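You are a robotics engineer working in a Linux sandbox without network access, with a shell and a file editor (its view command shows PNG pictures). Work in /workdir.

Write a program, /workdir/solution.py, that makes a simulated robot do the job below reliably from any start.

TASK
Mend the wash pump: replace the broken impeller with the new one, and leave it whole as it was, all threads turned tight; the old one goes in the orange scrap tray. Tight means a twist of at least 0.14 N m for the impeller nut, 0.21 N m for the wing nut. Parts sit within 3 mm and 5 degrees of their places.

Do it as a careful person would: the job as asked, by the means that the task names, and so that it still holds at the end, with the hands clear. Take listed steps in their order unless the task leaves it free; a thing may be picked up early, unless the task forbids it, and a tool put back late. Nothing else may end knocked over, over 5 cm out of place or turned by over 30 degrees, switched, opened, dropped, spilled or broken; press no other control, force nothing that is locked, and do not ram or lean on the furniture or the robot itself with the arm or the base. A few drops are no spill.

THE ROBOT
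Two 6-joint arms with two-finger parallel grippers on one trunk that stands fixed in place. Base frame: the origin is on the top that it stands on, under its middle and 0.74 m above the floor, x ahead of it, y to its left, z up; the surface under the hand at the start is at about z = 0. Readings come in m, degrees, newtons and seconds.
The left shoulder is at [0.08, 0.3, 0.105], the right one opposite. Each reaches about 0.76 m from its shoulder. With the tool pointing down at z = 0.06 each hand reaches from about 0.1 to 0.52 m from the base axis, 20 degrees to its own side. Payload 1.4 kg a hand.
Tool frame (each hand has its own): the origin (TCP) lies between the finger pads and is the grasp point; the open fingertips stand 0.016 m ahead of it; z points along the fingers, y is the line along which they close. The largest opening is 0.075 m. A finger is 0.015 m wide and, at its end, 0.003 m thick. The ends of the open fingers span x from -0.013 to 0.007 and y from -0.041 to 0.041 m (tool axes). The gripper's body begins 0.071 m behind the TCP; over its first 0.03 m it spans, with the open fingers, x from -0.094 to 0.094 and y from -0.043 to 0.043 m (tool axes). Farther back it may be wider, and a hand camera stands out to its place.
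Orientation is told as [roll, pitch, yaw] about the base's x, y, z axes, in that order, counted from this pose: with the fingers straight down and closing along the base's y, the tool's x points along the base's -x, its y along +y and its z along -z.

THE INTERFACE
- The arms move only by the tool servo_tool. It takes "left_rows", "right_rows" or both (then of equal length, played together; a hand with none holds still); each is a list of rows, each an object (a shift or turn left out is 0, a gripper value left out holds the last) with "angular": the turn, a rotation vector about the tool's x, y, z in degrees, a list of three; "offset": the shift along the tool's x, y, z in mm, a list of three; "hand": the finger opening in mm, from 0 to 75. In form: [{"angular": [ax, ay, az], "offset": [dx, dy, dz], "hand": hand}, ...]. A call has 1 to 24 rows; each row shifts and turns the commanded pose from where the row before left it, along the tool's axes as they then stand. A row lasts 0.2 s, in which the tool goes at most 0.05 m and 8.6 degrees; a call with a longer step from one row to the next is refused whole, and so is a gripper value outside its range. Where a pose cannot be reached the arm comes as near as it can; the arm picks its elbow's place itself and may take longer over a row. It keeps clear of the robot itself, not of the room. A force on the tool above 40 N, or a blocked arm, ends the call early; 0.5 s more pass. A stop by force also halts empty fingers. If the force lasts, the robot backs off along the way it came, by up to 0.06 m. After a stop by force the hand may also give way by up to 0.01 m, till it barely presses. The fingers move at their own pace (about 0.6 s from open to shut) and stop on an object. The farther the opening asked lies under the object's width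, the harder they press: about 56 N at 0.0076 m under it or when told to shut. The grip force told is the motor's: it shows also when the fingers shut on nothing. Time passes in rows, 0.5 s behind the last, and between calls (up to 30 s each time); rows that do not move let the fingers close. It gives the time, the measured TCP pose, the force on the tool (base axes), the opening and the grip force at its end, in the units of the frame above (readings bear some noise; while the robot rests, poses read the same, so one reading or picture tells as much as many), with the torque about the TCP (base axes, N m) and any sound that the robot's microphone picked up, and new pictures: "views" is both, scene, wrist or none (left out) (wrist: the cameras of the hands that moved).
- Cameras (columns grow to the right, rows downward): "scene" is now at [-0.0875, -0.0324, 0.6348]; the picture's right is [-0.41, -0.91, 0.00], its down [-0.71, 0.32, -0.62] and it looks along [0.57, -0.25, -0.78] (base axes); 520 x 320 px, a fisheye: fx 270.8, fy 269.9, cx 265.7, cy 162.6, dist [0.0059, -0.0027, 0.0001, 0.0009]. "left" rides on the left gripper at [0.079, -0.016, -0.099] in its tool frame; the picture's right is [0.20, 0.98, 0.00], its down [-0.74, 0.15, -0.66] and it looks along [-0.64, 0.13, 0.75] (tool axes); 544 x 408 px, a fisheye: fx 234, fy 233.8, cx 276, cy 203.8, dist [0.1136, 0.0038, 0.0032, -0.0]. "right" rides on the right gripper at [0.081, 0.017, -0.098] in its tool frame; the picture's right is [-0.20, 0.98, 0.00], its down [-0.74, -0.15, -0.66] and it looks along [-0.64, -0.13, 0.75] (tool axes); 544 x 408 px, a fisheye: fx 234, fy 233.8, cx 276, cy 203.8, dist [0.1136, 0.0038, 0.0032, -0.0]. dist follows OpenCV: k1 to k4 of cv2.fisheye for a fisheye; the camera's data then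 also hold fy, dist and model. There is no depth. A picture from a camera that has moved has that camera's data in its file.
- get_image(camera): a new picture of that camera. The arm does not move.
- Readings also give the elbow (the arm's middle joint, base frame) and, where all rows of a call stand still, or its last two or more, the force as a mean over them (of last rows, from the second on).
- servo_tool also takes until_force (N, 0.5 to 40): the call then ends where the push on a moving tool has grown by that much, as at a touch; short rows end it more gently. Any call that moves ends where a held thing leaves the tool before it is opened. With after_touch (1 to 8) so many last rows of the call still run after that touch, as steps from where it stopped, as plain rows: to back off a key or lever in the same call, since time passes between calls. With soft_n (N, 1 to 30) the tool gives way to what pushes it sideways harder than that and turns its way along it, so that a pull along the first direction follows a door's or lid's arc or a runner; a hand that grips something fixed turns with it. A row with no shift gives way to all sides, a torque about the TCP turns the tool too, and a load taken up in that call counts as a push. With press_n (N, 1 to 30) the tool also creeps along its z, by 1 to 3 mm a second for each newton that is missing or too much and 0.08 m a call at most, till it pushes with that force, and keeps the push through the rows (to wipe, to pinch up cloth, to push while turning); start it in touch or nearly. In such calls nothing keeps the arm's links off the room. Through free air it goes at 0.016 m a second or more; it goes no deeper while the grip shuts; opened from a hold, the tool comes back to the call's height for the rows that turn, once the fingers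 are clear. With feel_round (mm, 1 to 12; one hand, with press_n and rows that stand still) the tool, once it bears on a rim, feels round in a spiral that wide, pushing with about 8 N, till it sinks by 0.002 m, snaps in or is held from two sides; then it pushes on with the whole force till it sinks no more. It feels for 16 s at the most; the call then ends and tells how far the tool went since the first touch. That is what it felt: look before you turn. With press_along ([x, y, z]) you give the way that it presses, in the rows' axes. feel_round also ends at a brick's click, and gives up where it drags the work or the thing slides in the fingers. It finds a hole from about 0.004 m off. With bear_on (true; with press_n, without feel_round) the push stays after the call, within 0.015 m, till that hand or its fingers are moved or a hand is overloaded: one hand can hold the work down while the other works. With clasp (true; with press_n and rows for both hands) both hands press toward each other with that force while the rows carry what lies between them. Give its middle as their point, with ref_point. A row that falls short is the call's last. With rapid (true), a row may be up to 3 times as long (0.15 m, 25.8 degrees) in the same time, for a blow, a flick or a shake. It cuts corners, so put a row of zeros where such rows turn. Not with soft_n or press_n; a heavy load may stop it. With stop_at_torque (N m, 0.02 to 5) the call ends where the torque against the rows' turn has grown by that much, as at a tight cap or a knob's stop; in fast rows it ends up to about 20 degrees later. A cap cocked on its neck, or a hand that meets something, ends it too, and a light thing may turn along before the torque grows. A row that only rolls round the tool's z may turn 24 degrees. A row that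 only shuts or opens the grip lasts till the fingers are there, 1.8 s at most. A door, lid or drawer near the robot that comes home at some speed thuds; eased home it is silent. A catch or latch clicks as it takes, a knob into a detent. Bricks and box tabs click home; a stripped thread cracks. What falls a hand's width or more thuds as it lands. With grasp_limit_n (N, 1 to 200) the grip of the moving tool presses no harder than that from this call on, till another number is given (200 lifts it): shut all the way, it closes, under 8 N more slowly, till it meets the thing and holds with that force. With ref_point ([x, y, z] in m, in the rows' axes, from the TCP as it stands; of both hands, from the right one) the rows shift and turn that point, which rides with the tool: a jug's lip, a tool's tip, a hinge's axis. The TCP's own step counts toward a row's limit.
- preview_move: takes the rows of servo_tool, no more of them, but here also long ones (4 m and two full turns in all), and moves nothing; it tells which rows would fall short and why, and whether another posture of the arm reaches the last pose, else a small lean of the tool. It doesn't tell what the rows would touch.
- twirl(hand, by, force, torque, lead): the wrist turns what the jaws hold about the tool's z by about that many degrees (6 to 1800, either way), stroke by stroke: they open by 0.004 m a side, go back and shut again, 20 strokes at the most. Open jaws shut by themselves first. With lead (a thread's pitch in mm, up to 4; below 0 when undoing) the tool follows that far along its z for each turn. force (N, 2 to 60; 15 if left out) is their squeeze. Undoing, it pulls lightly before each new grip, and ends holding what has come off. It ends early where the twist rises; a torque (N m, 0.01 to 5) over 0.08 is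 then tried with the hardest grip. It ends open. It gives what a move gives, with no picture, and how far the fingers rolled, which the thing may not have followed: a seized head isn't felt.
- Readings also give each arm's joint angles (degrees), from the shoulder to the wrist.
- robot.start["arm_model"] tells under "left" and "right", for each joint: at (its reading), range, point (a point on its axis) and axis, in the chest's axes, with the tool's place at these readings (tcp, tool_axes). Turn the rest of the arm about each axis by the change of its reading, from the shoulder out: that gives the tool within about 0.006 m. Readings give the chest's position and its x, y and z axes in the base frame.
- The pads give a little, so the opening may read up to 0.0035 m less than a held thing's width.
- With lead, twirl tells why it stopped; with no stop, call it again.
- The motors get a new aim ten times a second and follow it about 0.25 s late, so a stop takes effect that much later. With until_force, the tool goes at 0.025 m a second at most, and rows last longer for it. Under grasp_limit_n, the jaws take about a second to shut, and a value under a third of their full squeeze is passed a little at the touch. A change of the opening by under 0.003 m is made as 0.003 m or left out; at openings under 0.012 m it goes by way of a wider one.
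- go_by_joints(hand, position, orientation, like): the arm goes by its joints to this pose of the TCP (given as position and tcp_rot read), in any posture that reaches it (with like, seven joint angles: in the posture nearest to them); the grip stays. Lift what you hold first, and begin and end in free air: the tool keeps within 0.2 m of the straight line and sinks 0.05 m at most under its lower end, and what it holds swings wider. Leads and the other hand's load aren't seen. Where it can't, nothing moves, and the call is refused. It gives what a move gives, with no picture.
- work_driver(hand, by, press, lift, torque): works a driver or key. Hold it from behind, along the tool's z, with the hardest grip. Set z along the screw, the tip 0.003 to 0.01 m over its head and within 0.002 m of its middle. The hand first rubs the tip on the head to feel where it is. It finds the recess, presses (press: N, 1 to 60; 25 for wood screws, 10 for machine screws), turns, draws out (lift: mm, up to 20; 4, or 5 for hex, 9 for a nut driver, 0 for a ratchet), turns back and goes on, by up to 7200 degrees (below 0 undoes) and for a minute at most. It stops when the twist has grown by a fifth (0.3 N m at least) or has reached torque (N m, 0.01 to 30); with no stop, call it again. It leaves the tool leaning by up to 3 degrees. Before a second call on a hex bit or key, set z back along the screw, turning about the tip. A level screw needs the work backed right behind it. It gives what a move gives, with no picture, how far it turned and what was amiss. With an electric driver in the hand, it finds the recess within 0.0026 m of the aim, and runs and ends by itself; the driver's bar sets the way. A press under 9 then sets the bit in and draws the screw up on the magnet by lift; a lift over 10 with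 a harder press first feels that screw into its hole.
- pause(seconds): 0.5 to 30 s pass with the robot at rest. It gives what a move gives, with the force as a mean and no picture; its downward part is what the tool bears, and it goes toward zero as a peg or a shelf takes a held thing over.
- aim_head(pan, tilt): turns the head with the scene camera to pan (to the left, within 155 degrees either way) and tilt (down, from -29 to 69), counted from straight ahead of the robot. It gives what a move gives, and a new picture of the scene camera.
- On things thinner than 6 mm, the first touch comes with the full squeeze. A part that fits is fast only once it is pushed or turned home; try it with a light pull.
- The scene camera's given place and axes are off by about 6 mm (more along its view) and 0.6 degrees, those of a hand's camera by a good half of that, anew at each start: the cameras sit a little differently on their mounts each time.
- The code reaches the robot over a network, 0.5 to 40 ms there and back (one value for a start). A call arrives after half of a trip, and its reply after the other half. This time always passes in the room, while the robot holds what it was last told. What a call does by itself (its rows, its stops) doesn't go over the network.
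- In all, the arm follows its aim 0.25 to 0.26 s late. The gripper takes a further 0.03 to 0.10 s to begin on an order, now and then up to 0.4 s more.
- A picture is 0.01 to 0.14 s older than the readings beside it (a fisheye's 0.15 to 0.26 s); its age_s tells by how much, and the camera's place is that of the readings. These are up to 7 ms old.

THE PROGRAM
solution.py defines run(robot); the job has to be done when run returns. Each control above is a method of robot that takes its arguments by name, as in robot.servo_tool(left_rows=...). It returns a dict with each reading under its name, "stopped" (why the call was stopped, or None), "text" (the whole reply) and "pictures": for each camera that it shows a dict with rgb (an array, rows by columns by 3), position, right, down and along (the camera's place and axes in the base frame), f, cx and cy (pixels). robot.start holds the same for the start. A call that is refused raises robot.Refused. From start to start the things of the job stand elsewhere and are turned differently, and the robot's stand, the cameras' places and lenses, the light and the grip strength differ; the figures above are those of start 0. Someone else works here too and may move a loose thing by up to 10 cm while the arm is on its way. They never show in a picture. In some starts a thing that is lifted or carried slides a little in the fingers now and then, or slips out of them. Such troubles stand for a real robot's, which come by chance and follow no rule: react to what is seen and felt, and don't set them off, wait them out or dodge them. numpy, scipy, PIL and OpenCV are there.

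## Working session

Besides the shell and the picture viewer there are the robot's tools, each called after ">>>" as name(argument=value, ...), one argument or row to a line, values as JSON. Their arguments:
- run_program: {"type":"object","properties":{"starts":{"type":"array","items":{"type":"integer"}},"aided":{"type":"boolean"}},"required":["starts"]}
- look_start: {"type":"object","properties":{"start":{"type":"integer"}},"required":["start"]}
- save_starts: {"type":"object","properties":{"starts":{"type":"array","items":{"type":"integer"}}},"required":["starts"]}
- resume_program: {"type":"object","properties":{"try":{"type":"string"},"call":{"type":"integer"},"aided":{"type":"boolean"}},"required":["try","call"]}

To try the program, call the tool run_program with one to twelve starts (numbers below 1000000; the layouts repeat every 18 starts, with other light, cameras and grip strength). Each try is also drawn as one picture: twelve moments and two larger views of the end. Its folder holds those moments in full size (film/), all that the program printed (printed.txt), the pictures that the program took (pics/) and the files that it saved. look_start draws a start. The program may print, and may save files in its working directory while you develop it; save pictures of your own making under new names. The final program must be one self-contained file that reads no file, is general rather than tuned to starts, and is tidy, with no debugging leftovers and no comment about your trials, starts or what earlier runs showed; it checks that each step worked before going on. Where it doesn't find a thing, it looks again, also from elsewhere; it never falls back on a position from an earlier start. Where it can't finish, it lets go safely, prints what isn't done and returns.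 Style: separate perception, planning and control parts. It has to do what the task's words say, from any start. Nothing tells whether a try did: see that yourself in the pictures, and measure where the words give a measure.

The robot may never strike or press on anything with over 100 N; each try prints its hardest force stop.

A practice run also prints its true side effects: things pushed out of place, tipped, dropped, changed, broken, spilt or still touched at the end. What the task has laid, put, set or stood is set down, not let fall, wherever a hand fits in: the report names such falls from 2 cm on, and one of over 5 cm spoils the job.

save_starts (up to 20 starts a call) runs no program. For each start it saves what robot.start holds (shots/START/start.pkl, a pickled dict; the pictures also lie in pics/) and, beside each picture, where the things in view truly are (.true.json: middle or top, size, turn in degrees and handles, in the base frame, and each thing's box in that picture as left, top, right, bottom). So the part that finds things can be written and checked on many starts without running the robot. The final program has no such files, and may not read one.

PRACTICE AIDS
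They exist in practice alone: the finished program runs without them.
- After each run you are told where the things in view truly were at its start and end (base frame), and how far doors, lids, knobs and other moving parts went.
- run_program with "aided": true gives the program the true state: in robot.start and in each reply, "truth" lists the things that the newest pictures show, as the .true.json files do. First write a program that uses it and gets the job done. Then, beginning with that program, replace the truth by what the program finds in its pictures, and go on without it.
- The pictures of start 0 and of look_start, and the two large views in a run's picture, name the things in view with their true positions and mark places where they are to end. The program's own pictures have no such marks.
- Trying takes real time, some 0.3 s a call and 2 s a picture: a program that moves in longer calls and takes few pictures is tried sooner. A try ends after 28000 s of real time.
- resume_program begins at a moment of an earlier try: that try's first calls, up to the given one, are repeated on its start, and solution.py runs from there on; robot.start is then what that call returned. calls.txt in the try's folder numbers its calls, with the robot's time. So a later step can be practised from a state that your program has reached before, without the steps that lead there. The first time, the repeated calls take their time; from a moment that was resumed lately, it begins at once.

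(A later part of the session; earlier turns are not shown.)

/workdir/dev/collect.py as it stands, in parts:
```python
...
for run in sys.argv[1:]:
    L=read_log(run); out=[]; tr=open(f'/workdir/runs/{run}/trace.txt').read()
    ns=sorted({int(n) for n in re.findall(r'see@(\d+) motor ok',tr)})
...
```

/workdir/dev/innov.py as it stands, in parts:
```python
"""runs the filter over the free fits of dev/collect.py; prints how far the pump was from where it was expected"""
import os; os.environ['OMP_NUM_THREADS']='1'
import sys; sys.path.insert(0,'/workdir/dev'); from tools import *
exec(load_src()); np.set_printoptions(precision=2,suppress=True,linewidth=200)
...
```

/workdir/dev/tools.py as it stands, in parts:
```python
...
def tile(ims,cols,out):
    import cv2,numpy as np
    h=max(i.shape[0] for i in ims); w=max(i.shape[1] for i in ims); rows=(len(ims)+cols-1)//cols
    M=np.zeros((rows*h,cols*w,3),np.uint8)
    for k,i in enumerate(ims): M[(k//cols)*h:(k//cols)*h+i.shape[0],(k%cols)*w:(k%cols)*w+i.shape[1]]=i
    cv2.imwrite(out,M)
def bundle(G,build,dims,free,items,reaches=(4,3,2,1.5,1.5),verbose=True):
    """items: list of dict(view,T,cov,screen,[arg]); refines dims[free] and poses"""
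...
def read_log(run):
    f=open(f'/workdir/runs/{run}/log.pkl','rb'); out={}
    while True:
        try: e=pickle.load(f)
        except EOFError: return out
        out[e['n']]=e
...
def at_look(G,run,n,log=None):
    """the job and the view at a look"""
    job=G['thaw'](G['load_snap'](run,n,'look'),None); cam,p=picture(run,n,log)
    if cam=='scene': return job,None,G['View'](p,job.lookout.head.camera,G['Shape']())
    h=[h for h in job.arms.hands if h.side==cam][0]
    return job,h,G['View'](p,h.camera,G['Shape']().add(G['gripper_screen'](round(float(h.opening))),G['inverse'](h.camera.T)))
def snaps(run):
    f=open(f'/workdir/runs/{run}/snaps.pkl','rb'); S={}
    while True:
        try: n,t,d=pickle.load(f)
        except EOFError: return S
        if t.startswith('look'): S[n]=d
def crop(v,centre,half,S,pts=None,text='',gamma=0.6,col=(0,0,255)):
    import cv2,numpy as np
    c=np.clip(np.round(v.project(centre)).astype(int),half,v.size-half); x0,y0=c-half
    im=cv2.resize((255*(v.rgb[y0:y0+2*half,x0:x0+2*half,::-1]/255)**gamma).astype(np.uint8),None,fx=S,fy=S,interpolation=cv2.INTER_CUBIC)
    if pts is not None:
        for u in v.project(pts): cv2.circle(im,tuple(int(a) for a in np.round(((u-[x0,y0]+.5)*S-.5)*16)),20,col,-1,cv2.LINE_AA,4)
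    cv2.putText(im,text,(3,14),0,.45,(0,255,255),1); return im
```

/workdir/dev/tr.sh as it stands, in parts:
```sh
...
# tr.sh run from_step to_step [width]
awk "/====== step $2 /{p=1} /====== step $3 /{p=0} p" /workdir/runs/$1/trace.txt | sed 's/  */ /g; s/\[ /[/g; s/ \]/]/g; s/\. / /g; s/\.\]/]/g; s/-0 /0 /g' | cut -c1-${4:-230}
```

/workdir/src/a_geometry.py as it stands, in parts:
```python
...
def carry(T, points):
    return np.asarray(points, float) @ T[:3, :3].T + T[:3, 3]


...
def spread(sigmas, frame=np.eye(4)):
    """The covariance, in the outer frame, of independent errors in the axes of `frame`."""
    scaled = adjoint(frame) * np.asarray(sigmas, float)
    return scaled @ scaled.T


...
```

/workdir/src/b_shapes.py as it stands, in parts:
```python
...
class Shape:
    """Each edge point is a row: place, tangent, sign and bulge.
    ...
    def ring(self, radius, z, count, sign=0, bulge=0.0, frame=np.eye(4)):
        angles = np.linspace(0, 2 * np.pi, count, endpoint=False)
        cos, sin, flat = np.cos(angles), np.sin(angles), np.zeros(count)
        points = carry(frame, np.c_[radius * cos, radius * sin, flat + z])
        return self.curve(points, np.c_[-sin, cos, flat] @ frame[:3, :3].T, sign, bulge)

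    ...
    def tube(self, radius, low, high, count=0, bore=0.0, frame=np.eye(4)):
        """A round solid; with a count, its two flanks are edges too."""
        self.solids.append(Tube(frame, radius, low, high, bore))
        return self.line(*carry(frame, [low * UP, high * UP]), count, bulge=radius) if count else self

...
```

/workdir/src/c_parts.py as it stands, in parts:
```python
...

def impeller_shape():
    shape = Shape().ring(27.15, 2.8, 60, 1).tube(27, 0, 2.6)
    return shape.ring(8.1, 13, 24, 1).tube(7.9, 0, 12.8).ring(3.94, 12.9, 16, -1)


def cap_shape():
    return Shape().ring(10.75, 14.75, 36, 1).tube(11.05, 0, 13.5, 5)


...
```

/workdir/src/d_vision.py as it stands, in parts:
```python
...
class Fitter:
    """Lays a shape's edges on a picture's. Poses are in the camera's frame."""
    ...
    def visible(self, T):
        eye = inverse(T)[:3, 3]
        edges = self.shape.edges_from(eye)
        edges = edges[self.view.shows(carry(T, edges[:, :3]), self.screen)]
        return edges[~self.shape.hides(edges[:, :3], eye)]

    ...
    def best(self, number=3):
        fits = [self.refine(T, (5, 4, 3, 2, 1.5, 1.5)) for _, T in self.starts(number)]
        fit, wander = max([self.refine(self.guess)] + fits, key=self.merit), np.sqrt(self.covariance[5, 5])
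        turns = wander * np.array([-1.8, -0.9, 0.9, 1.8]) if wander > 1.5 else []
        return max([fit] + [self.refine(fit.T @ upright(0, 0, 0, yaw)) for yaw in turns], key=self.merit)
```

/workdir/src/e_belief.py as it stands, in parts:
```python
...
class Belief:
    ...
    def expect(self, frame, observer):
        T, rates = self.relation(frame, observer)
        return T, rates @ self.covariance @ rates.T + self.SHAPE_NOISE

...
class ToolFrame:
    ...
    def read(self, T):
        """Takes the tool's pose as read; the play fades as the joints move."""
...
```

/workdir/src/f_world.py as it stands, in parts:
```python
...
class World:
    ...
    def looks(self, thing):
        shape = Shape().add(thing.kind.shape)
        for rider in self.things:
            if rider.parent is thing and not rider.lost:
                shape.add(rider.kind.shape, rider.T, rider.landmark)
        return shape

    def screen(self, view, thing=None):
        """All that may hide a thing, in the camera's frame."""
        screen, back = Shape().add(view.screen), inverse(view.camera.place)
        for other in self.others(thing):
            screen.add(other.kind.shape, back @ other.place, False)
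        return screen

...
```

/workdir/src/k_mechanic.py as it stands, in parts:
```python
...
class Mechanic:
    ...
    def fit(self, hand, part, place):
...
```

View /workdir/v/cap.png

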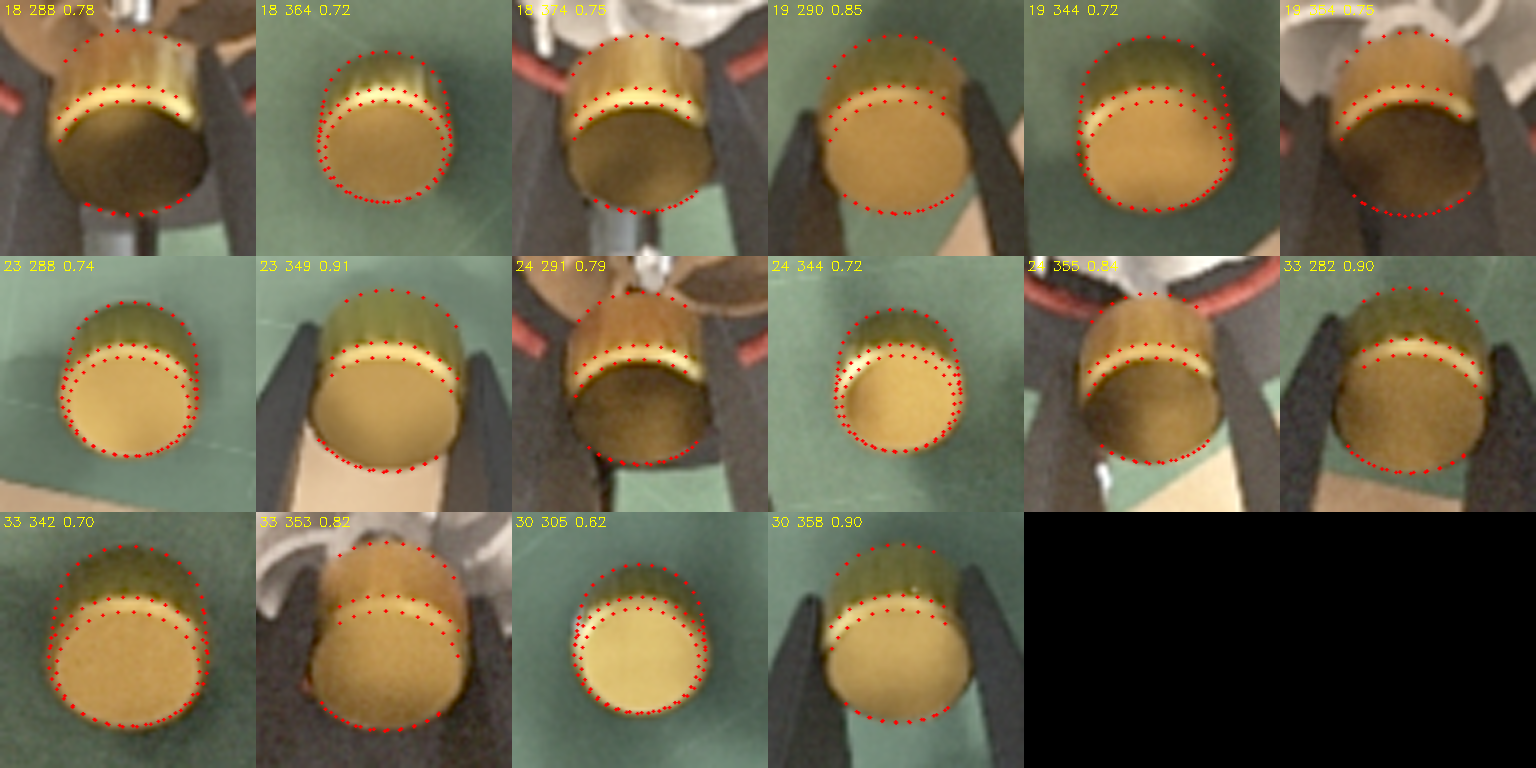

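```bash
cd /workdir; python3 - <<'E'
p='src/c_parts.py'; s=open(p).read()
s=s.replace("""    return Shape().ring(10.75, 14.75, 36, 1).tube(11.05, 0, 13.5, 5)
""","""    shape = Shape().ring(11, -0.2, 30).ring(11.06, 13.6, 36).ring(9.85, 15.3, 30)
    return shape.tube(11.05, 0.6, 13.4, 5).tube(9.3, 0, 15)
""")
open(p,'w').write(s)
E
cat > dev/crops.py <<'E'
"""crops.py attr kindname half scale cols run:call ... -> v/crops.png"""
import os; os.environ['OMP_NUM_THREADS']='1'
import sys,re; sys.path.insert(0,'/workdir/dev'); from tools import *
G=env(); globals().update(G); ims=[]; attr,half,S,cols=sys.argv[1],*map(int,sys.argv[2:5])
for a in sys.argv[5:]:
    run,n=a.split(':'); n=int(n); run=run.replace('s','_start')
    job,h,v=at_look(G,run,n); w=job.world; c=eval('w.'+attr)
    T,C=w.belief.expect(c,v.camera); F=Fitter(v,w.looks(c),w.screen(v,c),T,C+c.mishap); fit=F.best()
    ims.append(crop(v,carry(fit.T,(0,0,c.kind.height/2)),half,S,None if os.environ.get('PLAIN') else carry(fit.T,F.visible(fit.T)[:,:3]),f"{a[4:]} {fit.support:.2f}"))
tile(ims,cols,'/workdir/v/crops.png')
E
for s in 18 19 23 24 33 30; do echo "== $s"; grep -E "(see|search)@.* (old|new) impeller" runs/012_start$s/trace.txt | sed 's/  */ /g; s/\[ /[/g; s/ \]/]/g; s/\. / /g; s/ d\[[^]]*\]//g; s/ sd.*//; s/impeller //' | cut -c1-70 | tr '\n' '|'; echo; done
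```

```text
== 18
 search@3 new ok (array([285., 0., 0.]), 620) at [220.3 -258.5 8.4] ya| see@306 old ok 0.52 n86 / 0.51 n87 col 1.00| see@308 old NO 0.38 n86 / 0.43 n86 col 1.00| see@314 old NO 0.38 n100 / 0.40 n100 col 1.00| search@314 old NO (array([232.7 , -385.97, 12.95]), 135) at [232.7 -3| search@318 old NO (array([232.7 , -385.97, 12.95]), 180) at [232.7 -3| search@320 old ok (array([232.7 , -385.97, 12.95]), 180) at [231.8 -3| see@322 old ok 0.52 n100 / 0.52 n100 col 1.00| see@324 old ok 0.55 n100 / 0.56 n100 col 1.00| see@329 old ok 0.57 n86 / 0.59 n86 col 1.00| see@331 old ok 0.50 n86 / 0.51 n86 col 1.00| see@337 old ok 0.46 n100 / 0.51 n100 col 1.00| see@339 new ok 0.75 n100 / 0.75 n100 col 1.00| see@341 new ok 0.74 n100 / 0.74 n100 col 1.00| see@348 new ok 0.57 n87 / 0.60 n87 col 1.00| see@350 new ok 0.51 n87 / 0.53 n87 col 1.00| see@352 new ok 0.58 n87 / 0.59 n87 col 1.00| see@359 new ok 0.58 n79 / 0.59 n79 col 1.00| see@362 new ok 0.70 n92 / 0.71 n92 col 1.00|
== 19
 search@3 new ok (array([285., 0., 0.]), 620) at [134.3 -200.5 8.3] ya| see@308 old ok 0.54 n86 / 0.56 n87 col 1.00| see@310 old ok 0.47 n86 / 0.48 n86 col 1.00| see@316 old ok 0.49 n100 / 0.52 n100 col 1.00| see@318 new ok 0.78 n100 / 0.78 n100 col 0.79| see@320 new ok 0.72 n100 / 0.72 n100 col 0.71| see@325 new ok 0.54 n87 / 0.56 n87 col 0.67| see@327 new ok 0.54 n87 / 0.60 n87 col 0.96| see@329 new ok 0.60 n87 / 0.63 n87 col 0.96| see@336 new ok 0.59 n79 / 0.60 n79 col 0.96| see@339 new ok 0.73 n92 / 0.73 n92 col 0.96|
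== 23
 search@3 new ok (array([285., 0., 0.]), 620) at [254.8 -151.7 8.3] ya| see@301 old ok 0.54 n86 / 0.56 n86 col 1.00| see@303 old ok 0.51 n86 / 0.50 n86 col 1.00| see@310 old ok 0.49 n100 / 0.52 n100 col 1.00| see@312 new ok 0.81 n100 / 0.81 n100 col 1.00| see@314 new ok 0.76 n100 / 0.76 n100 col 1.00| see@321 new ok 0.64 n86 / 0.65 n86 col 1.00| see@323 new ok 0.54 n86 / 0.57 n87 col 1.00| see@325 new ok 0.63 n86 / 0.66 n87 col 1.00| see@333 new ok 0.70 n78 / 0.70 n78 col 1.00| see@336 new ok 0.78 n92 / 0.78 n92 col 1.00|
== 24
 search@3 new ok (array([285., 0., 0.]), 620) at [101.6 -134.2 8.2] ya| see@312 old ok 0.57 n87 / 0.57 n87 col 1.00| see@314 old NO 0.41 n86 / 0.45 n85 col 1.00| see@320 old ok 0.43 n100 / 0.47 n100 col 1.00| see@322 new ok 0.81 n100 / 0.81 n100 col 1.00| see@324 new ok 0.74 n100 / 0.75 n100 col 1.00| see@329 new ok 0.58 n87 / 0.65 n88 col 1.00| see@331 new ok 0.54 n86 / 0.57 n87 col 0.96| see@333 new ok 0.58 n86 / 0.62 n88 col 0.96| see@339 new ok 0.65 n78 / 0.65 n78 col 0.95| see@342 new ok 0.76 n92 / 0.77 n92 col 0.96|
== 33
 search@3 new ok (array([285., 0., 0.]), 620) at [134.3 -23 8.3] yaw -| see@301 old ok 0.59 n86 / 0.61 n86 col 1.00| see@303 old ok 0.57 n87 / 0.59 n87 col 1.00| see@310 old ok 0.52 n100 / 0.53 n100 col 1.00| see@314 new ok 0.73 n100 / 0.74 n100 col 0.96| see@316 new ok 0.63 n100 / 0.63 n100 col 0.83| see@323 new ok 0.51 n87 / 0.52 n87 col 0.88| see@325 new ok 0.49 n86 / 0.53 n88 col 1.00| see@327 new ok 0.59 n86 / 0.64 n88 col 1.00| see@335 new ok 0.54 n79 / 0.59 n78 col 0.96| see@338 new ok 0.68 n92 / 0.69 n92 col 1.00|
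== 30
 search@3 new ok (array([285., 0., 0.]), 620) at [187.8 -240.9 8.2] ya| see@316 old ok 0.55 n86 / 0.55 n87 col 1.00| see@318 old ok 0.52 n86 / 0.55 n87 col 1.00| see@325 old ok 0.44 n100 / 0.50 n100 col 1.00| see@327 new ok 0.77 n100 / 0.77 n100 col 1.00| see@329 new ok 0.73 n100 / 0.74 n100 col 1.00| see@334 new ok 0.61 n86 / 0.66 n88 col 1.00| see@336 new ok 0.56 n86 / 0.59 n88 col 1.00| see@338 new ok 0.61 n86 / 0.64 n88 col 1.00| see@346 new ok 0.69 n78 / 0.70 n79 col 1.00| see@349 new ok 0.76 n92 / 0.76 n92 col 1.00|
```

```bash
cd /workdir; python3 dev/crops.py old 70 3 4 012s18:306 012s18:308 012s18:314 012s24:320 && cp v/crops.png v/c1.png && python3 dev/crops.py new 70 3 4 012s18:341 012s18:350 012s19:325 012s33:325 && python3 -c "
import cv2,numpy as np
cv2.imwrite('v/crops.png',np.vstack([cv2.imread('v/c1.png'),cv2.imread('v/crops.png')]))"
```

```text
(no output)
```

View /workdir/v/crops.png

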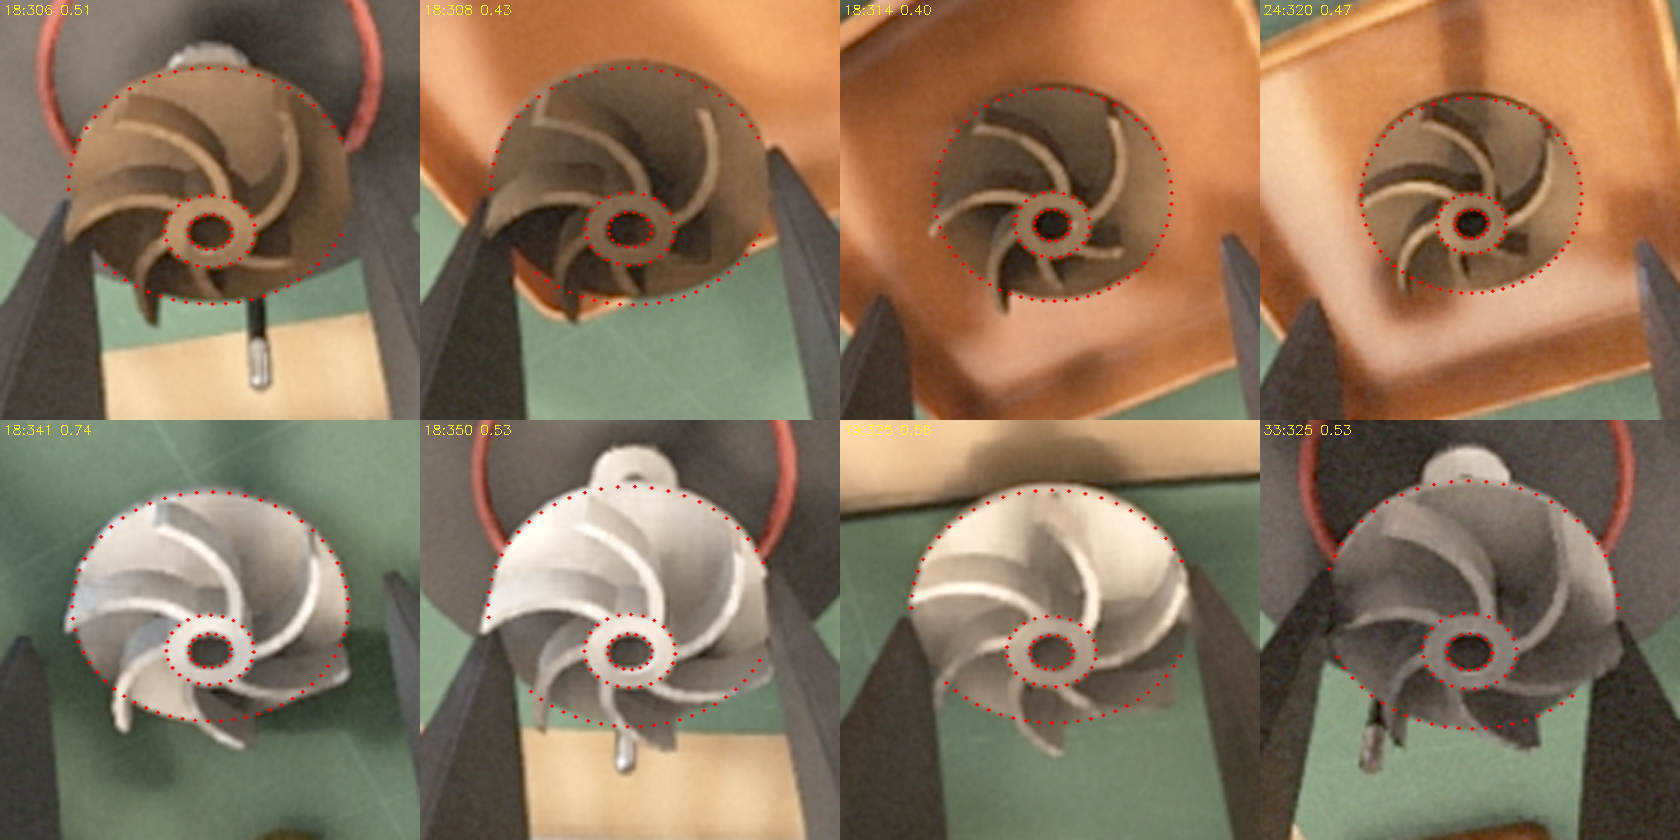

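```bash
cd /workdir; cat > /tmp/impfit.py <<'E'
import os; os.environ['OMP_NUM_THREADS']='1'
import sys,re; sys.path.insert(0,'/workdir/dev'); from tools import *
G=env(); globals().update(G); items=[]
for s in (18,19,23,24,33,30):
    run=f'012_start{s}'; L=read_log(run); S=snaps(run); G['load_snap']=lambda r,n,t:S[n]
    for n,k in re.findall(r'see@(\d+) (old|new) impeller',open(f'runs/{run}/trace.txt').read()):
        n=int(n); job,h,v=at_look(G,run,n,L); w=job.world; c=getattr(w,k)
        T,C=w.belief.expect(c,v.camera); C=spread((2,2,2,1,1,1))
        F=Fitter(v,c.kind.shape,w.screen(v,c),T,C); fit=F.best()
        items.append(dict(view=v,T=fit.T,cov=C,screen=w.screen(v,c),k=k,tag=f'{s} {n}',s0=fit.support))
def rep(name): print(name,[(k,np.round(np.percentile([i['fit'].support for i in items if i['k']==k],[0,10,50,90]),2)) for k in ('old','new')])
def build(d):
    return Shape().ring(d['r'],d['zt'],40).ring(d['r'],d['zb'],48).tube(26.9,0.3,2.4).ring(d['rh'],13,24,1).tube(7.9,0,12.8).ring(d['rb'],12.9,20,-1)
d=bundle(G,build,dict(r=27.1,zt=2.8,zb=0,rh=8.1,rb=3.94),['r','zt','zb','rh','rb'],items,(2,1.5,1.5)); rep('two rings')
def build2(d):
    return Shape().ring(d['r'],d['z'],60,0,bulge=d['b']).tube(26.5,0,2.9).ring(d['rh'],13,24,1).tube(7.9,0,12.8).ring(d['rb'],12.9,20,-1)
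d=bundle(G,build2,dict(r=25.5,z=1.4,b=1.8,rh=8.1,rb=3.94),['r','z','rh','rb'],items,(2,1.5,1.5)); rep('bulge')
E
python3 /tmp/impfit.py
```

```text
0.714 {'r': 27.14, 'zt': 2.46, 'zb': 0.25, 'rh': 8.07, 'rb': 4.06}
0.737 {'r': 27.18, 'zt': 2.3, 'zb': 0.35, 'rh': 8.07, 'rb': 4.09}
0.742 {'r': 27.2, 'zt': 2.18, 'zb': 0.46, 'rh': 8.06, 'rb': 4.1}
sd {'r': 0.05, 'zt': 0.06, 'zb': 0.07, 'rh': 0.02, 'rb': 0.02}
two rings [('old', array([0.63, 0.71, 0.77, 0.82])), ('new', array([0.62, 0.67, 0.74, 0.78]))]
0.753 {'r': 25.48, 'z': 1.4, 'rh': 8.07, 'rb': 4.05}
0.764 {'r': 25.49, 'z': 1.39, 'rh': 8.07, 'rb': 4.08}
0.765 {'r': 25.49, 'z': 1.37, 'rh': 8.06, 'rb': 4.1}
sd {'r': 0.05, 'z': 0.05, 'rh': 0.02, 'rb': 0.02}
bulge [('old', array([0.69, 0.71, 0.79, 0.86])), ('new', array([0.63, 0.69, 0.75, 0.8 ]))]
```

```bash
cd /workdir; python3 - <<'E'
p='src/c_parts.py'; s=open(p).read()
s=s.replace("""    shape = Shape().ring(27.15, 2.8, 60, 1).tube(27, 0, 2.6)
    return shape.ring(8.1, 13, 24, 1).tube(7.9, 0, 12.8).ring(3.94, 12.9, 16, -1)
""","""    shape = Shape().ring(25.5, 1.4, 60, bulge=1.8).tube(26.5, 0, 2.9)
    return shape.ring(8.06, 13, 24, 1).tube(7.9, 0, 12.8).ring(4.1, 12.9, 20, -1)
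""")
open(p,'w').write(s)
E
cat > dev/tc.sh <<'E'
#!/bin/bash
# tc.sh run from_call to_call [width]: a compact trace
awk -v a=$2 -v b=$3 '/^#[0-9]+ /{n=substr($1,2)+0} n>=a&&n<=b' /workdir/runs/$1/trace.txt | grep -v "stopped in row" | sed -E "s/  +/ /g; s/\[ /[/g; s/ \]/]/g; s/\. / /g; s/\.\]/]/g; s/-0([] ])/0\1/g; s/'rapid': True,? ?//; s/'//g; s/\{\}//; s/stop_at_torque/ST/; s/until_force/UF/; s/ col 1.00//; s/ sd\[.*//; s/ \[[0-9]+\] / /; s/ q4 [0-9]+//; s/(lag\[[^]]*\])\[[^]]*\]/\1/; s/ \/ ([0-9.]+) n[0-9]+ d\[[^]]*\]/ \/\1/" | awk '/^ (at|twist) /{printf "%s",$0; next} {printf "\n%s",$0} END{print ""}' | cut -c1-${4:-260}
E
chmod +x dev/tc.sh; dev/tc.sh 012_start18 245 290 | grep -v "44.0" | cut -c1-200; dev/tc.sh 012_start18 372 392
```

```text
#245 l 20r p[203.3 511.5 184.6] yaw 55.9 lean 8.0 lag[5 0.4 0.3] F[-1 -0.4 -0.6] T[0.03 -0.01 0] o 57.8 g 0
 see@247 motor ok 0.76 n356 d[-0.5 0.6 -0.2 0.1 0.1 0.1] /0.76 at [261.8 -99.5 8] yaw 0.4 tilt 0.1 | true [260 -100 8] yaw -90.0 tilt 0
#248 r 6r {UF: 15} p[260.9 -99.8 113.7] yaw -45.0 lean 0.2 lag[0.9 0.5 -0.7] F[0 -0.2 0.9] T[0.04 -0.01 0.02] o 44.2 g 0
 see@249 motor ok 0.71 n315 d[0.3 0 0 0 0 -0.1] /0.71 at [261.9 -99.5 8] yaw 0.4 tilt 0.1 | true [260 -100 8] yaw -90.0 tilt 0
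#250 r 3r p[261 -98.9 110.5] yaw -44.9 lean 0.2 lag[1 -0.5 -0.5] F[-0.1 -0.3 0.9] T[0.02 0.03 0.01] o 44.2 g 0
#251 r 3r p[261.6 -98.9 109.9] yaw -45.2 lean 0.1 lag[0.4 -0.5 0.1] F[1.2 0.4 0.7] T[0.02 0.01 0.03] o 44.2 g 0
#252 r 3r [18.0] p[261.9 -99.4 109.2] yaw -45.5 lean 0.1 lag[0.1 0 0.8] F[1.5 0.7 1.6] T[-0.01 0.07 0.03] o 21.0 g 32
#254 r 25r [0.0] p[261.9 -98.7 109.8] yaw -225.8 lean 0.2 lag[-0.1 -0.6 0.6] F[0.8 1.7 2.1] T[-0.07 0.11 -0.03] o 21.0 g 55 twist 90.0 unwound 0.500 | true [260 -100 92] yaw 90.0 tilt 0 offseat [0 0 1
 see@256 motor ok 0.76 n266 d[0.1 0.1 0.4 0 0 0] /0.76 at [261.8 -99.5 8] yaw 0.3 tilt 0.1 | true [260 -100 8] yaw -90.0 tilt 0
#257 r 3r p[262.4 -99.1 109.1] yaw -45.4 lean 0.2 lag[-0.4 -0.3 1.4] F[0.6 1.1 -0.1] T[-0.03 -0.01 0] o 43.8 g 0
#258 r 10r [18.0] p[261.5 -98.4 110.4] yaw -226.0 lean 0.6 lag[0.4 -1 0.8] F[1.5 1.4 2] T[0.04 -0.07 0.04] o 21.0 g 31 twist 90.0 unwound 1.000 | true [260 -100 92] yaw -91.0 tilt 0 offseat [0 0 1]
#260 r 10r [18.0] p[261.9 -98.6 110.6] yaw -225.7 lean 0.4 lag[0 -0.9 0.9] F[1.6 1.9 2.6] T[-0.14 0.01 -0.05] o 21.0 g 32 twist 90.0 unwound 1.500 | true [260 -100 93] yaw 88.0 tilt 0 offseat [0 0 2]
#262 r 10r [18.0] p[261.7 -98.5 110.5] yaw -225.8 lean 0.3 lag[0.3 -1 1.5] F[1.6 2.3 2.2] T[-0.01 0.13 -0.04] o 21.1 g 28 twist 90.0 unwound 2.000 | true [260 -100 93] yaw -93.0 tilt 0 offseat [0 0 2]
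#264 r 10r [18.0] p[261.6 -98.3 110.8] yaw -225.8 lean 0.4 lag[0.4 -1.2 1.7] F[1.8 1.7 3.3] T[-0.08 0.11 -0.03] o 21.0 g 32 twist 90.0 unwound 2.500 | true [260 -100 94] yaw 85.0 tilt 0 offseat [0 0 3
 see@266 motor ok 0.75 n264 d[0.4 -0.2 0.4 0 0 -0.1] /0.75 at [261.9 -99.7 8] yaw 0.2 tilt 0.1 | true [260 -100 8] yaw -90.0 tilt 0
#268 r 10r [18.0] p[261.6 -98.4 111.1] yaw -225.9 lean 0.3 lag[0.5 -1.2 2.2] F[-0.3 -0.4 0.8] T[-0.06 0.1 -0.05] o 21.0 g 31 twist 90.0 unwound 3.000 | true [260 -100 94] yaw -96.0 tilt 0 offseat [0 0
#270 r 10r [18.0] p[261.6 -98.6 111] yaw -225.6 lean 0.5 lag[0.4 -1 2.5] F[2.3 1.4 3] T[-0.12 0.12 0] o 21.0 g 31 twist 90.0 unwound 3.500 | true [260 -100 95] yaw 81.0 tilt 0 offseat [0 0 4]
#272 r 10r [18.0] p[261.7 -98.5 111.1] yaw -225.6 lean 0.3 lag[0.3 -1.1 2.9] F[1.6 1.8 3.1] T[-0.01 0.04 -0.01] o 20.8 g 31 twist 90.0 unwound 4.000 | true [260 -100 95] yaw -101.0 tilt 0 offseat [0 0
#274 r 10r [18.0] p[261.5 -98.4 111.2] yaw -225.7 lean 0.5 lag[0.5 -1.2 3.3] F[1.1 2.3 1.8] T[0 0 -0.02] o 20.8 g 27 twist 90.0 unwound 4.500 | true [260 -100 96] yaw 77.0 tilt 0 offseat [0 0 5]
 see@276 motor ok 0.75 n264 d[0.1 0.1 0 0 0 0] /0.75 at [261.9 -99.6 8] yaw 0.3 tilt 0.1 | true [260 -100 8] yaw -90.0 tilt 0
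#277 r 3r p[261.5 -99.9 110.8] yaw -45.2 lean 0.1 lag[0.6 0.3 3.7] F[1.5 1 0.8] T[-0.01 0.04 0.01] o 43.8 g 0
#278 r 10r [18.0] p[261.4 -98.3 111.6] yaw -225.7 lean 0.3 lag[0.7 -1.2 3.4] F[1.3 1.4 2.3] T[-0.04 0.07 -0.04] o 20.8 g 26 twist 90.0 unwound 5.000 | true [260 -100 96] yaw -104.0 tilt 0 offseat [0 0
#280 r 10r [18.0] p[261.8 -98.6 111.8] yaw -225.6 lean 0.5 lag[0.3 -1 3.7] F[1 2.5 2.7] T[-0.11 0.16 -0.02] o 20.6 g 27 twist 90.0 unwound 5.500 | true [260 -100 97] yaw 75.0 tilt 0 offseat [0 0 6]
#282 r 10r [18.0] p[261.8 -98.7 112.2] yaw -225.8 lean 0.3 lag[0.3 -0.9 3.8] F[1.4 1.7 3] T[0.01 0.03 -0.01] o 20.6 g 27 twist 90.0 unwound 6.000 | true [260 -100 97] yaw -106.0 tilt 0 offseat [0 0 6]
#284 r 10r [18.0] p[261.9 -98.5 111.2] yaw -225.8 lean 0.2 lag[0.2 -1.1 4.8] F[0.6 1.3 1.6] T[0 0.03 0.01] o 20.8 g 27 twist 90.0 unwound 6.500 | true [260 -100 97] yaw 73.0 tilt 1 offseat [0 0 6]
#285 r 3r [16.5] p[262.1 -98.5 111.1] yaw -225.5 lean 0.2 lag[0 -1.1 4.9] F[0.4 0.8 1] T[0.01 0 -0.01] o 20.6 g 34
#286 r 9r {UF: 9} p[262.3 -99.1 119.7] yaw -225.4 lean 0.2 lag[-0.2 -0.5 5.3] F[0.2 0.8 -0.9] T[0 -0.03 0] o 20.6 g 34
#287 r 4r p[262.1 -99.6 134.3] yaw -225.4 lean 0.2 lag[0 0 5.7] F[0.3 0.4 -1.4] T[0.01 -0.03 -0.02] o 20.6 g 34
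 see@288 impeller nut ok 0.51 n19 d[-0.3 0.4 -0.3 -0.5 -0.5 0] /0.60 at [262 -100.4 120.7] yaw -179.8 tilt 0.9 offseat [-0.05 -0.87 29.66] inhand [0.6 0 11] | true [260 -101 120] yaw 73.0 tilt 1 offse
#290 r 28r p[304.6 -280.6 52.5] yaw -25.2 lean 0.6 lag[1.1 0.3 4.5] F[-0.6 -0.3 0.4] T[-0.01 0 0.03] o 20.6 g 34
 see@291 impeller nut ok 0.80 n19 d[-0.2 0.2 -0.3 0.7 0.6 0] /0.80 at [303.9 -280.3 38.5] yaw 20.4 tilt 0.8 inhand [0.8 0 11.3] | true [303 -281 39] yaw -87.0 tilt 1

#373 r 18r p[260.4 -100.5 151.4] yaw -225.3 lean 0.8 lag[1.2 0 0] F[-1.1 -0.7 -1.3] T[0 -0.03 -0.01] o 21.0 g 43
 see@374 motor ok 0.80 n253 d[-0.4 -0.5 -0.2 0 0 0] /0.80 at [261.3 -100.6 8] yaw 0.4 tilt 0.1 | true [260 -100 8] yaw -90.0 tilt 0
 see@374 impeller nut ok 0.65 n20 d[0.1 0.1 0.1 -0.1 0 0] /0.66 at [260 -100.7 133.1] yaw 105.6 tilt 0.6 offseat [-1.41 -0.21 42.08] inhand [0.1 0 15.6] | true [258 -99 132] yaw -2.0 tilt 2 offseat [-2 1 41]
#375 r 3r p[259.8 -102.5 128.1] yaw -225.3 lean 0.6 lag[1.7 1.9 0.4] F[1.2 1.8 0.6] T[-0.02 0 0.04] o 21.0 g 43
 see@376 motor ok 0.78 n255 d[0.3 0.3 0.1 0.1 -0.1 0] /0.78 col 0.95 at [261.3 -100.6 8] yaw 0.4 tilt 0.1 | true [260 -100 8] yaw -90.0 tilt 0
 see@376 impeller nut ok 0.93 n20 d[0 0 0 -0.2 0.3 0] /0.94 at [259.5 -102.8 109.6] yaw 105.6 tilt 0.4 offseat [-1.98 -2.27 18.59] inhand [0.1 0 15.6] | true [257 -101 108] yaw -2.0 tilt 2 offseat [-3 -1 17]
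#377 r 4r p[261 -100.5 125.9] yaw -225.0 lean 0.6 lag[0.6 -0.1 -0.3] F[-0.9 -1.1 -0.6] T[-0.03 0.01 0.01] o 21.0 g 43
#378 r 3r p[262.2 -100.5 124.7] yaw -225.3 lean 1.2 lag[-0.6 -0.1 -0.6] F[-0.5 -0.1 0.4] T[-0.03 0 -0.04] o 21.0 g 43
#379 r 3r p[261.8 -100.3 123.7] yaw -225.2 lean 1.2 lag[-0.2 -0.2 -0.9] F[-0.1 0.1 0.5] T[0 -0.03 -0.02] o 21.0 g 42
#380 r 6r {UF: 9} p[261.5 -100.3 118.8] yaw -225.0 lean 1.2 lag[0.1 -0.2 -1.2] F[0.4 0.3 1] T[0 0.06 -0.03] o 21.0 g 43
#381 r 5r {UF: 12} p[262.3 -100.7 116.2] yaw -225.1 lean 0.9 lag[-0.7 0.2 -2.1] F[1 1.8 7.1] T[-0.04 0.15 0] o 21.0 g 42
 see@382 motor ok 0.75 n257 d[-0.7 0.3 -0.6 0.1 0.1 0] /0.75 at [261.3 -100.6 8] yaw 0.4 tilt 0.1 | true [260 -100 8] yaw -90.0 tilt 0
 see@382 impeller nut ok 0.50 n20 d[-0.1 -0.1 0 0.1 -0.1 0] /0.70 at [261.9 -101 99.4] yaw 105.8 tilt 3.3 offseat [0.56 -0.46 8.38] inhand [-0.1 0 14.6] | true [260 -100 97] yaw -2.0 tilt 0 offseat [0 0 6]
#383 r 5r p[261.4 -98.1 125.5] yaw -224.4 lean 2.2 lag[-0.4 -1.9 0.9] F[-0.3 -0.8 -1.9] T[0.02 -0.01 0.03] o 21.0 g 43
 see@384 motor ok 0.78 n254 d[-0.5 -0.2 0.7 0 -0.1 0.1] /0.78 at [261.2 -100.6 8] yaw 0.4 tilt 0.1 | true [260 -100 8] yaw -90.0 tilt 0
 see@384 impeller nut ok 0.73 n20 d[-0.1 0 -0.2 -0.2 -0.4 0] /0.76 at [261.8 -99 107.5] yaw 106.4 tilt 0.8 offseat [0.49 1.52 16.46] inhand [-0.1 0 14.7] | true [260 -98 105] yaw -2.0 tilt 1 offseat [0 2 14]
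#385 r 3r p[261.6 -98.6 124.4] yaw -225.3 lean 2.9 lag[-0.6 -1.2 0.3] F[-0.6 -1.3 -0.8] T[0.03 -0.01 0.03] o 21.0 g 44
#386 r 3r p[260.5 -100.4 122.8] yaw -225.3 lean 3.1 lag[0.6 0.5 0.5] F[1.4 1.7 0.7] T[0.01 0.04 0.03] o 21.0 g 43
#387 r 3r p[260.7 -100 122.2] yaw -225.3 lean 3.1 lag[0.4 0.1 -0.2] F[0.6 0.1 0.8] T[0.01 0.01 0.03] o 21.0 g 42
#388 r 6r {UF: 9} p[262.1 -99.9 117.8] yaw -225.3 lean 3.3 lag[-1.1 0.1 -1] F[0 0.1 0.5] T[0 -0.02 0.03] o 21.0 g 43
#389 r 5r {UF: 12} p[262.3 -100.2 116] yaw -225.3 lean 3.5 lag[-1.3 0.3 -2.7] F[0.2 2.2 8.4] T[0.01 0.12 0.04] o 21.0 g 43
 see@390 motor ok 0.78 n255 d[0.1 -0.3 -0.9 -0.1 -0.1 -0.1] /0.78 at [261.2 -100.7 8] yaw 0.4 tilt 0.1 | true [260 -100 8] yaw -90.0 tilt 0
 see@390 impeller nut ok 0.32 n20 d[-0.2 -0.1 0.1 0.1 0.1 0] /0.71 at [262 -101.2 99.6] yaw 105.7 tilt 3.3 offseat [0.7 -0.65 8.63] inhand [-0.2 0.1 14.5] | true [260 -100 97] yaw -3.0 tilt 0 offseat [0 0 6]
#391 r 5r p[261 -98.8 125.1] yaw -225.3 lean 6.6 lag[-0.5 -0.5 1.2] F[-0.3 -0.6 -1.3] T[0 -0.01 -0.02] o 21.0 g 43
 see@392 motor ok 0.78 n252 d[-0.8 -0.2 0.7 0 0 0.1] /0.78 at [261.1 -100.7 8] yaw 0.4 tilt 0.1 | true [260 -100 8] yaw -90.0 tilt 0
 see@392 impeller nut ok 0.49 n20 d[-0.2 -0.1 0.2 -0.1 -0.2 0] /0.78 at [261.7 -100.5 109.3] yaw 105.2 tilt 4.3 offseat [0.43 0.08 18.33] inhand [0.1 0.2 12.5] | true [260 -99 104] yaw -3.0 tilt 1 offseat [0 1 13]
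```

```bash
cd /workdir; grep -n "TROUBLE\|slipped\|left the tool\|thud\|click\|crack\|sound" runs/012_start{18,19,24,30,33,23}/trace.txt | cut -c1-150 | awk -F: '{print $1":"$2":"$3 $4}' | sed 's/runs.012_//; s/trace.txt//; s/!!!!!! TROUBLE <run_path>.Trouble//' | grep -v "has not found\|does not go on"; grep -h "^   !" runs/012_start*/trace.txt | sed -E 's/^ *! [0-9]+ //; s/[0-9.]+/N/g' | sort | uniq -c | sort -rn | head; grep "see@.* motor" -A1 runs/012_start18/trace.txt | grep " at " | sed 's/.*| true//' | uniq -c
```

```text
start18/:449: the old impeller is not where it was
start18/:678:   ! 453 stopped in row 5 (right hand) the held thing left the tool; the commanded pose is now the measured one
start30/:908: the fingers do not get hold of the impeller nut
start30/:1046: the fingers do not get hold of the impeller nut
start30/:1082: the impeller nut is not where it was
    226 stopped in row N (left hand): the torque grew by the amount asked; the commanded pose is now the measured one
    141 stopped in row N (left hand): the force on the tool changed by as much as was asked; the commanded pose now lies on the row's line, as far along as the tool got
    106 stopped in row N (right hand): the torque grew by the amount asked; the commanded pose is now the measured one
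    101 stopped in row N (right hand): the force on the tool changed by as much as was asked; the commanded pose now lies on the row's line, as far along as the tool go
      1 stopped in row N (right hand): the held thing left the tool; the commanded pose is now the measured one
      1 stopped in row N (left hand): the force on the tool changed by as much as was asked; the commanded pose now lies on the row's line, as far along as the tool go
     55  [ 260. -100.    8.] yaw -90.0 tilt 0
      3  [256. -97.   8.] yaw -93.0 tilt 0
      3  [256. -98.   8.] yaw -93.0 tilt 0
      3  [246. -83.   8.] yaw -102.0 tilt 0
      2  [246. -83.   8.] yaw -101.0 tilt 0
     31  [246. -83.   8.] yaw -102.0 tilt 0
      3  [246. -83.   8.] yaw -101.0 tilt 0
```

```bash
cd /workdir; dev/tc.sh 012_start18 420 462 | cut -c1-235 | grep -v "see@.* motor" | tail -42
```

```text
#421 r 5r {UF: 9} p[260.8 -99.4 117.1] yaw -225.2 lean 10.9 lag[0 0 0] F[-0.2 2.1 10.1] T[0.11 -0.19 0.01] o 21.0 g 43
#422 r 2r p[260.8 -99.4 117.1] yaw -225.2 lean 10.9 lag[0 0 0] F[-1 -1 0] T[0.13 -0.21 0.08] o 21.0 g 42
 see@423 impeller nut ok 0.32 n25 d[-0.1 0 0 0.1 -0.3 -0.2] /0.63 at [263.2 -103.7 101.5] yaw 105.5 tilt 5.0 offseat [2.23 -3.08 10.52] inhand [2.3 0.7 13.4] | true [260 -100 97] yaw -8.0 tilt 0 offseat [0 0 6]
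#424 r 5r p[257.8 -95.6 121.7] yaw -225.6 lean 5.3 lag[1.4 -2 3.4] F[0.3 -2.5 -12.1] T[0.06 0.04 -0.06] o 21.0 g 42
 see@425 impeller nut ok 0.53 n23 d[-0.5 -0.2 0.8 -0.7 1.5 -0.1] /0.63 at [258.4 -101 102.8] yaw 104.7 tilt 1.5 offseat [2.24 -3.03 11.47] inhand [3 0.8 12.7] | true [257 -97 101] yaw -10.0 tilt 0 offseat [1 0.05 10]
#426 r 5r p[254.9 -95.3 121.3] yaw -226.7 lean 4.5 lag[-0.3 1 1.7] F[0.7 0.4 -0.6] T[0.02 -0.01 0.03] o 21.0 g 42
#427 r 3r p[255 -93.8 120.2] yaw -227.2 lean 4.1 lag[-0.4 -0.5 1.1] F[0.1 0.2 -0.3] T[-0.04 -0.03 0] o 21.0 g 42
#428 r 3r p[254.9 -94.2 119.7] yaw -227.4 lean 4.2 lag[-0.3 -0.1 0.2] F[-0.3 0 0.2] T[0.02 -0.02 0.04] o 21.0 g 42
#429 r 6r {UF: 9} p[255.2 -95 117.8] yaw -227.5 lean 4.4 lag[0 0 0] F[0 -0.3 1.8] T[0.02 0.03 -0.01] o 20.8 g 42
#430 r 2r p[255.2 -95 117.8] yaw -227.5 lean 4.4 lag[0 0 0] F[-0.2 0.3 1.3] T[-0.02 -0.02 0.03] o 20.8 g 42
 see@431 impeller nut ok 0.55 n30 d[-0.2 0.5 0.8 1.4 0.5 -0.1] /0.73 at [256.4 -97.8 107.4] yaw 103.2 tilt 1.0 offseat [-0.19 -0.2 16.15] inhand [2.7 0.8 11.6] | true [254 -95 101] yaw -12.0 tilt 1 offseat [-2.1 1.89 10]
#432 r 3r p[254.9 -92.8 122.9] yaw -227.7 lean 4.9 lag[-0.1 -1.3 0.6] F[-0.5 -1.5 -1.3] T[0.01 0.03 0.01] o 20.8 g 42
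 see@433 impeller nut ok 0.72 n24 d[0 0 0 -0.1 0 0] /0.75 at [256.6 -97 108.7] yaw 102.6 tilt 0.5 offseat [0.03 0.56 17.46] inhand [2.7 0.8 11.6] | true [254 -94 103] yaw -13.0 tilt 0 offseat [-2.15 2.89 12]
#434 r 4r p[254.8 -94.1 121.6] yaw -227.8 lean 5.0 lag[0.1 0 0] F[-1.6 -1 1.6] T[0.02 0.01 0] o 20.8 g 42
#435 r 3r p[254.8 -93.9 121.3] yaw -227.8 lean 5.3 lag[0.1 -0.2 -1.2] F[-0.6 0.8 5.1] T[0 0.04 -0.03] o 20.8 g 42
#436 r 3r p[255.4 -94.6 121.2] yaw -227.8 lean 5.4 lag[-0.6 0.5 -2.4] F[-0.8 2.4 9] T[-0.02 0.04 -0.01] o 20.8 g 42
#437 r 3r p[255.2 -94.6 121.2] yaw -227.7 lean 5.6 lag[-0.4 0.5 -3.1] F[-0.1 2.7 8.8] T[-0.03 0.03 0.03] o 20.8 g 42
#438 r 3r p[255.4 -94.5 120.8] yaw -227.8 lean 5.7 lag[-0.6 0.5 -3.2] F[-2.5 0.2 8.1] T[0.01 0.02 0.01] o 20.8 g 42
#439 r 5r {UF: 9} p[255.6 -94.8 121.2] yaw -227.6 lean 5.4 lag[0 0 0] F[0 -0.4 1.9] T[0.01 0.02 0.01] o 20.6 g 41
#440 r 2r p[255.6 -94.8 121.2] yaw -227.6 lean 5.4 lag[0 0 0] F[-0.8 -0.4 2] T[0 0.01 -0.02] o 20.6 g 42
 see@441 impeller nut ok 0.68 n23 d[0.1 -0.1 0.3 -0.2 0 0.1] /0.76 at [256.8 -98.3 107.4] yaw 102.9 tilt 0.7 offseat [0.26 -0.71 16.13] inhand [2.8 0.7 11.4] | true [254 -95 101] yaw -13.0 tilt 1 offseat [-2.15 2.89 10]
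#442 r 3r p[255.2 -93.1 122.6] yaw -227.7 lean 5.0 lag[-0.3 -1 0.7] F[-1.5 -1.9 -1.2] T[-0.03 -0.02 0.03] o 20.6 g 42
 see@443 impeller nut ok 0.85 n23 d[-0.3 -0.1 0.4 -0.1 0.5 -0.1] /0.86 at [257 -97.2 108.8] yaw 102.6 tilt 0.3 offseat [0.35 0.47 17.57] inhand [3.1 0.8 11] | true [254 -94 102] yaw -13.0 tilt 1 offseat [-2.21 3.89 11]
#444 r 4r p[255.5 -93.9 121.3] yaw -227.8 lean 5.0 lag[-0.7 0 -0.3] F[-0.4 2 4.8] T[-0.03 -0.03 0.01] o 20.6 g 41
#445 r 3r p[255 -93.6 121.2] yaw -227.8 lean 5.1 lag[-0.2 -0.3 -1.7] F[1.2 2.1 6.1] T[0 0.03 0.03] o 20.6 g 41
#446 r 3r p[255.3 -94.3 120.7] yaw -227.8 lean 4.4 lag[-0.5 0.3 -2.6] F[-0.8 3.6 10.9] T[-0.05 0.02 -0.01] o 20.6 g 41
#447 r 3r p[255.7 -94.2 120.6] yaw -227.9 lean 4.7 lag[-1 0.3 -3.1] F[-2.6 0.7 8.4] T[-0.03 -0.05 -0.03] o 20.6 g 41
#448 r 3r p[255.5 -94.1 120.6] yaw -227.9 lean 4.7 lag[-0.8 0.2 -3.6] F[-0.6 2 10.2] T[-0.03 0.02 -0.02] o 20.6 g 41
#449 r 5r {UF: 9} p[255.8 -95.2 116.1] yaw -227.7 lean 5.2 lag[-1 1.3 -3.1] F[-1.4 2.6 13.8] T[0.02 0.04 0.02] o 20.6 g 33
#450 r 5r {UF: 12} p[255.7 -95.3 114.7] yaw -227.4 lean 5.6 lag[-1 1.5 -5.1] F[-0.5 1.1 12.6] T[0.05 0 0.01] o 20.6 g 34
 see@451 impeller nut ok 0.67 n26 d[0.2 0.1 -0.3 0.3 -0.3 0.1] /0.77 at [258.2 -100.2 102] yaw 102.9 tilt 0.9 offseat [1.76 -2.57 10.74] inhand [2.9 0.8 11.3] | true [256 -98 97] yaw -17.0 tilt 0 offseat [0 0 6]
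#452 r 6r p[255.6 -94.5 118.5] yaw -227.8 lean 5.7 lag[-0.8 0.5 4.7] F[1.2 -5.8 -14.2] T[0.07 -0.21 -0.01] o 20.6 g 33
!!!!!! TROUBLE <run_path>.Trouble: the impeller nut does not go on
#453 r 10r p[251.9 -92.2 148.8] yaw -227.8 lean 4.5 lag[0 0 0] F[1.2 -0.2 -1.9] T[0.02 0.05 -0.01] o 14.7 g 0
#454 r 14r [75.0] p[247.3 -103.3 189] yaw 46.7 lean 5.0 lag[-1.4 0.1 0.4] F[-1 -0.7 -1.8] T[0.02 -0.04 0.03] o 75.0 g 0
 see@455 impeller nut ok 0.49 n46 d[0.2 -0.6 0.2 0.5 -0.1 0] /0.59 at [247.3 -84.7 99] yaw -11.4 tilt 1.6 offseat [-0.24 -1.34 7.87] | true [246 -83 97] yaw -20.0 tilt 0 offseat [0 0 6]
 plan impeller nut -> on_pump: right yaw -56 pitch 0 0.0s
#456 r 14r [44.0] p[246.4 -85.5 149.2] yaw -40.9 lean 1.4 lag[0.4 0.6 0.7] F[0.7 1.2 0.6] T[-0.07 0.04 -0.01] o 44.0 g 0
#458 r 6r {UF: 15} p[246.4 -85.3 121.3] yaw -40.8 lean 1.4 lag[0.3 0.2 -0.3] F[-0.1 -0.1 1] T[-0.03 0 -0.01] o 44.0 g 0
#460 r 4r p[245.8 -85 118.7] yaw -40.7 lean 1.4 lag[0.7 -0.2 -0.8] F[0.3 0.2 0.8] T[-0.02 0 0.01] o 44.0 g 0
#461 r 3r p[246.1 -85.8 117.2] yaw -41.0 lean 1.8 lag[0.3 0.7 0.6] F[1.1 0.9 0.6] T[-0.03 0.01 0.01] o 44.0 g 0
#462 r 3r p[246.1 -85.7 117.2] yaw -41.0 lean 1.8 lag[0.3 0.6 0.6] F[-0.2 0 0.1] T[-0.05 -0.01 -0.01] o 44.0 g 0
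```

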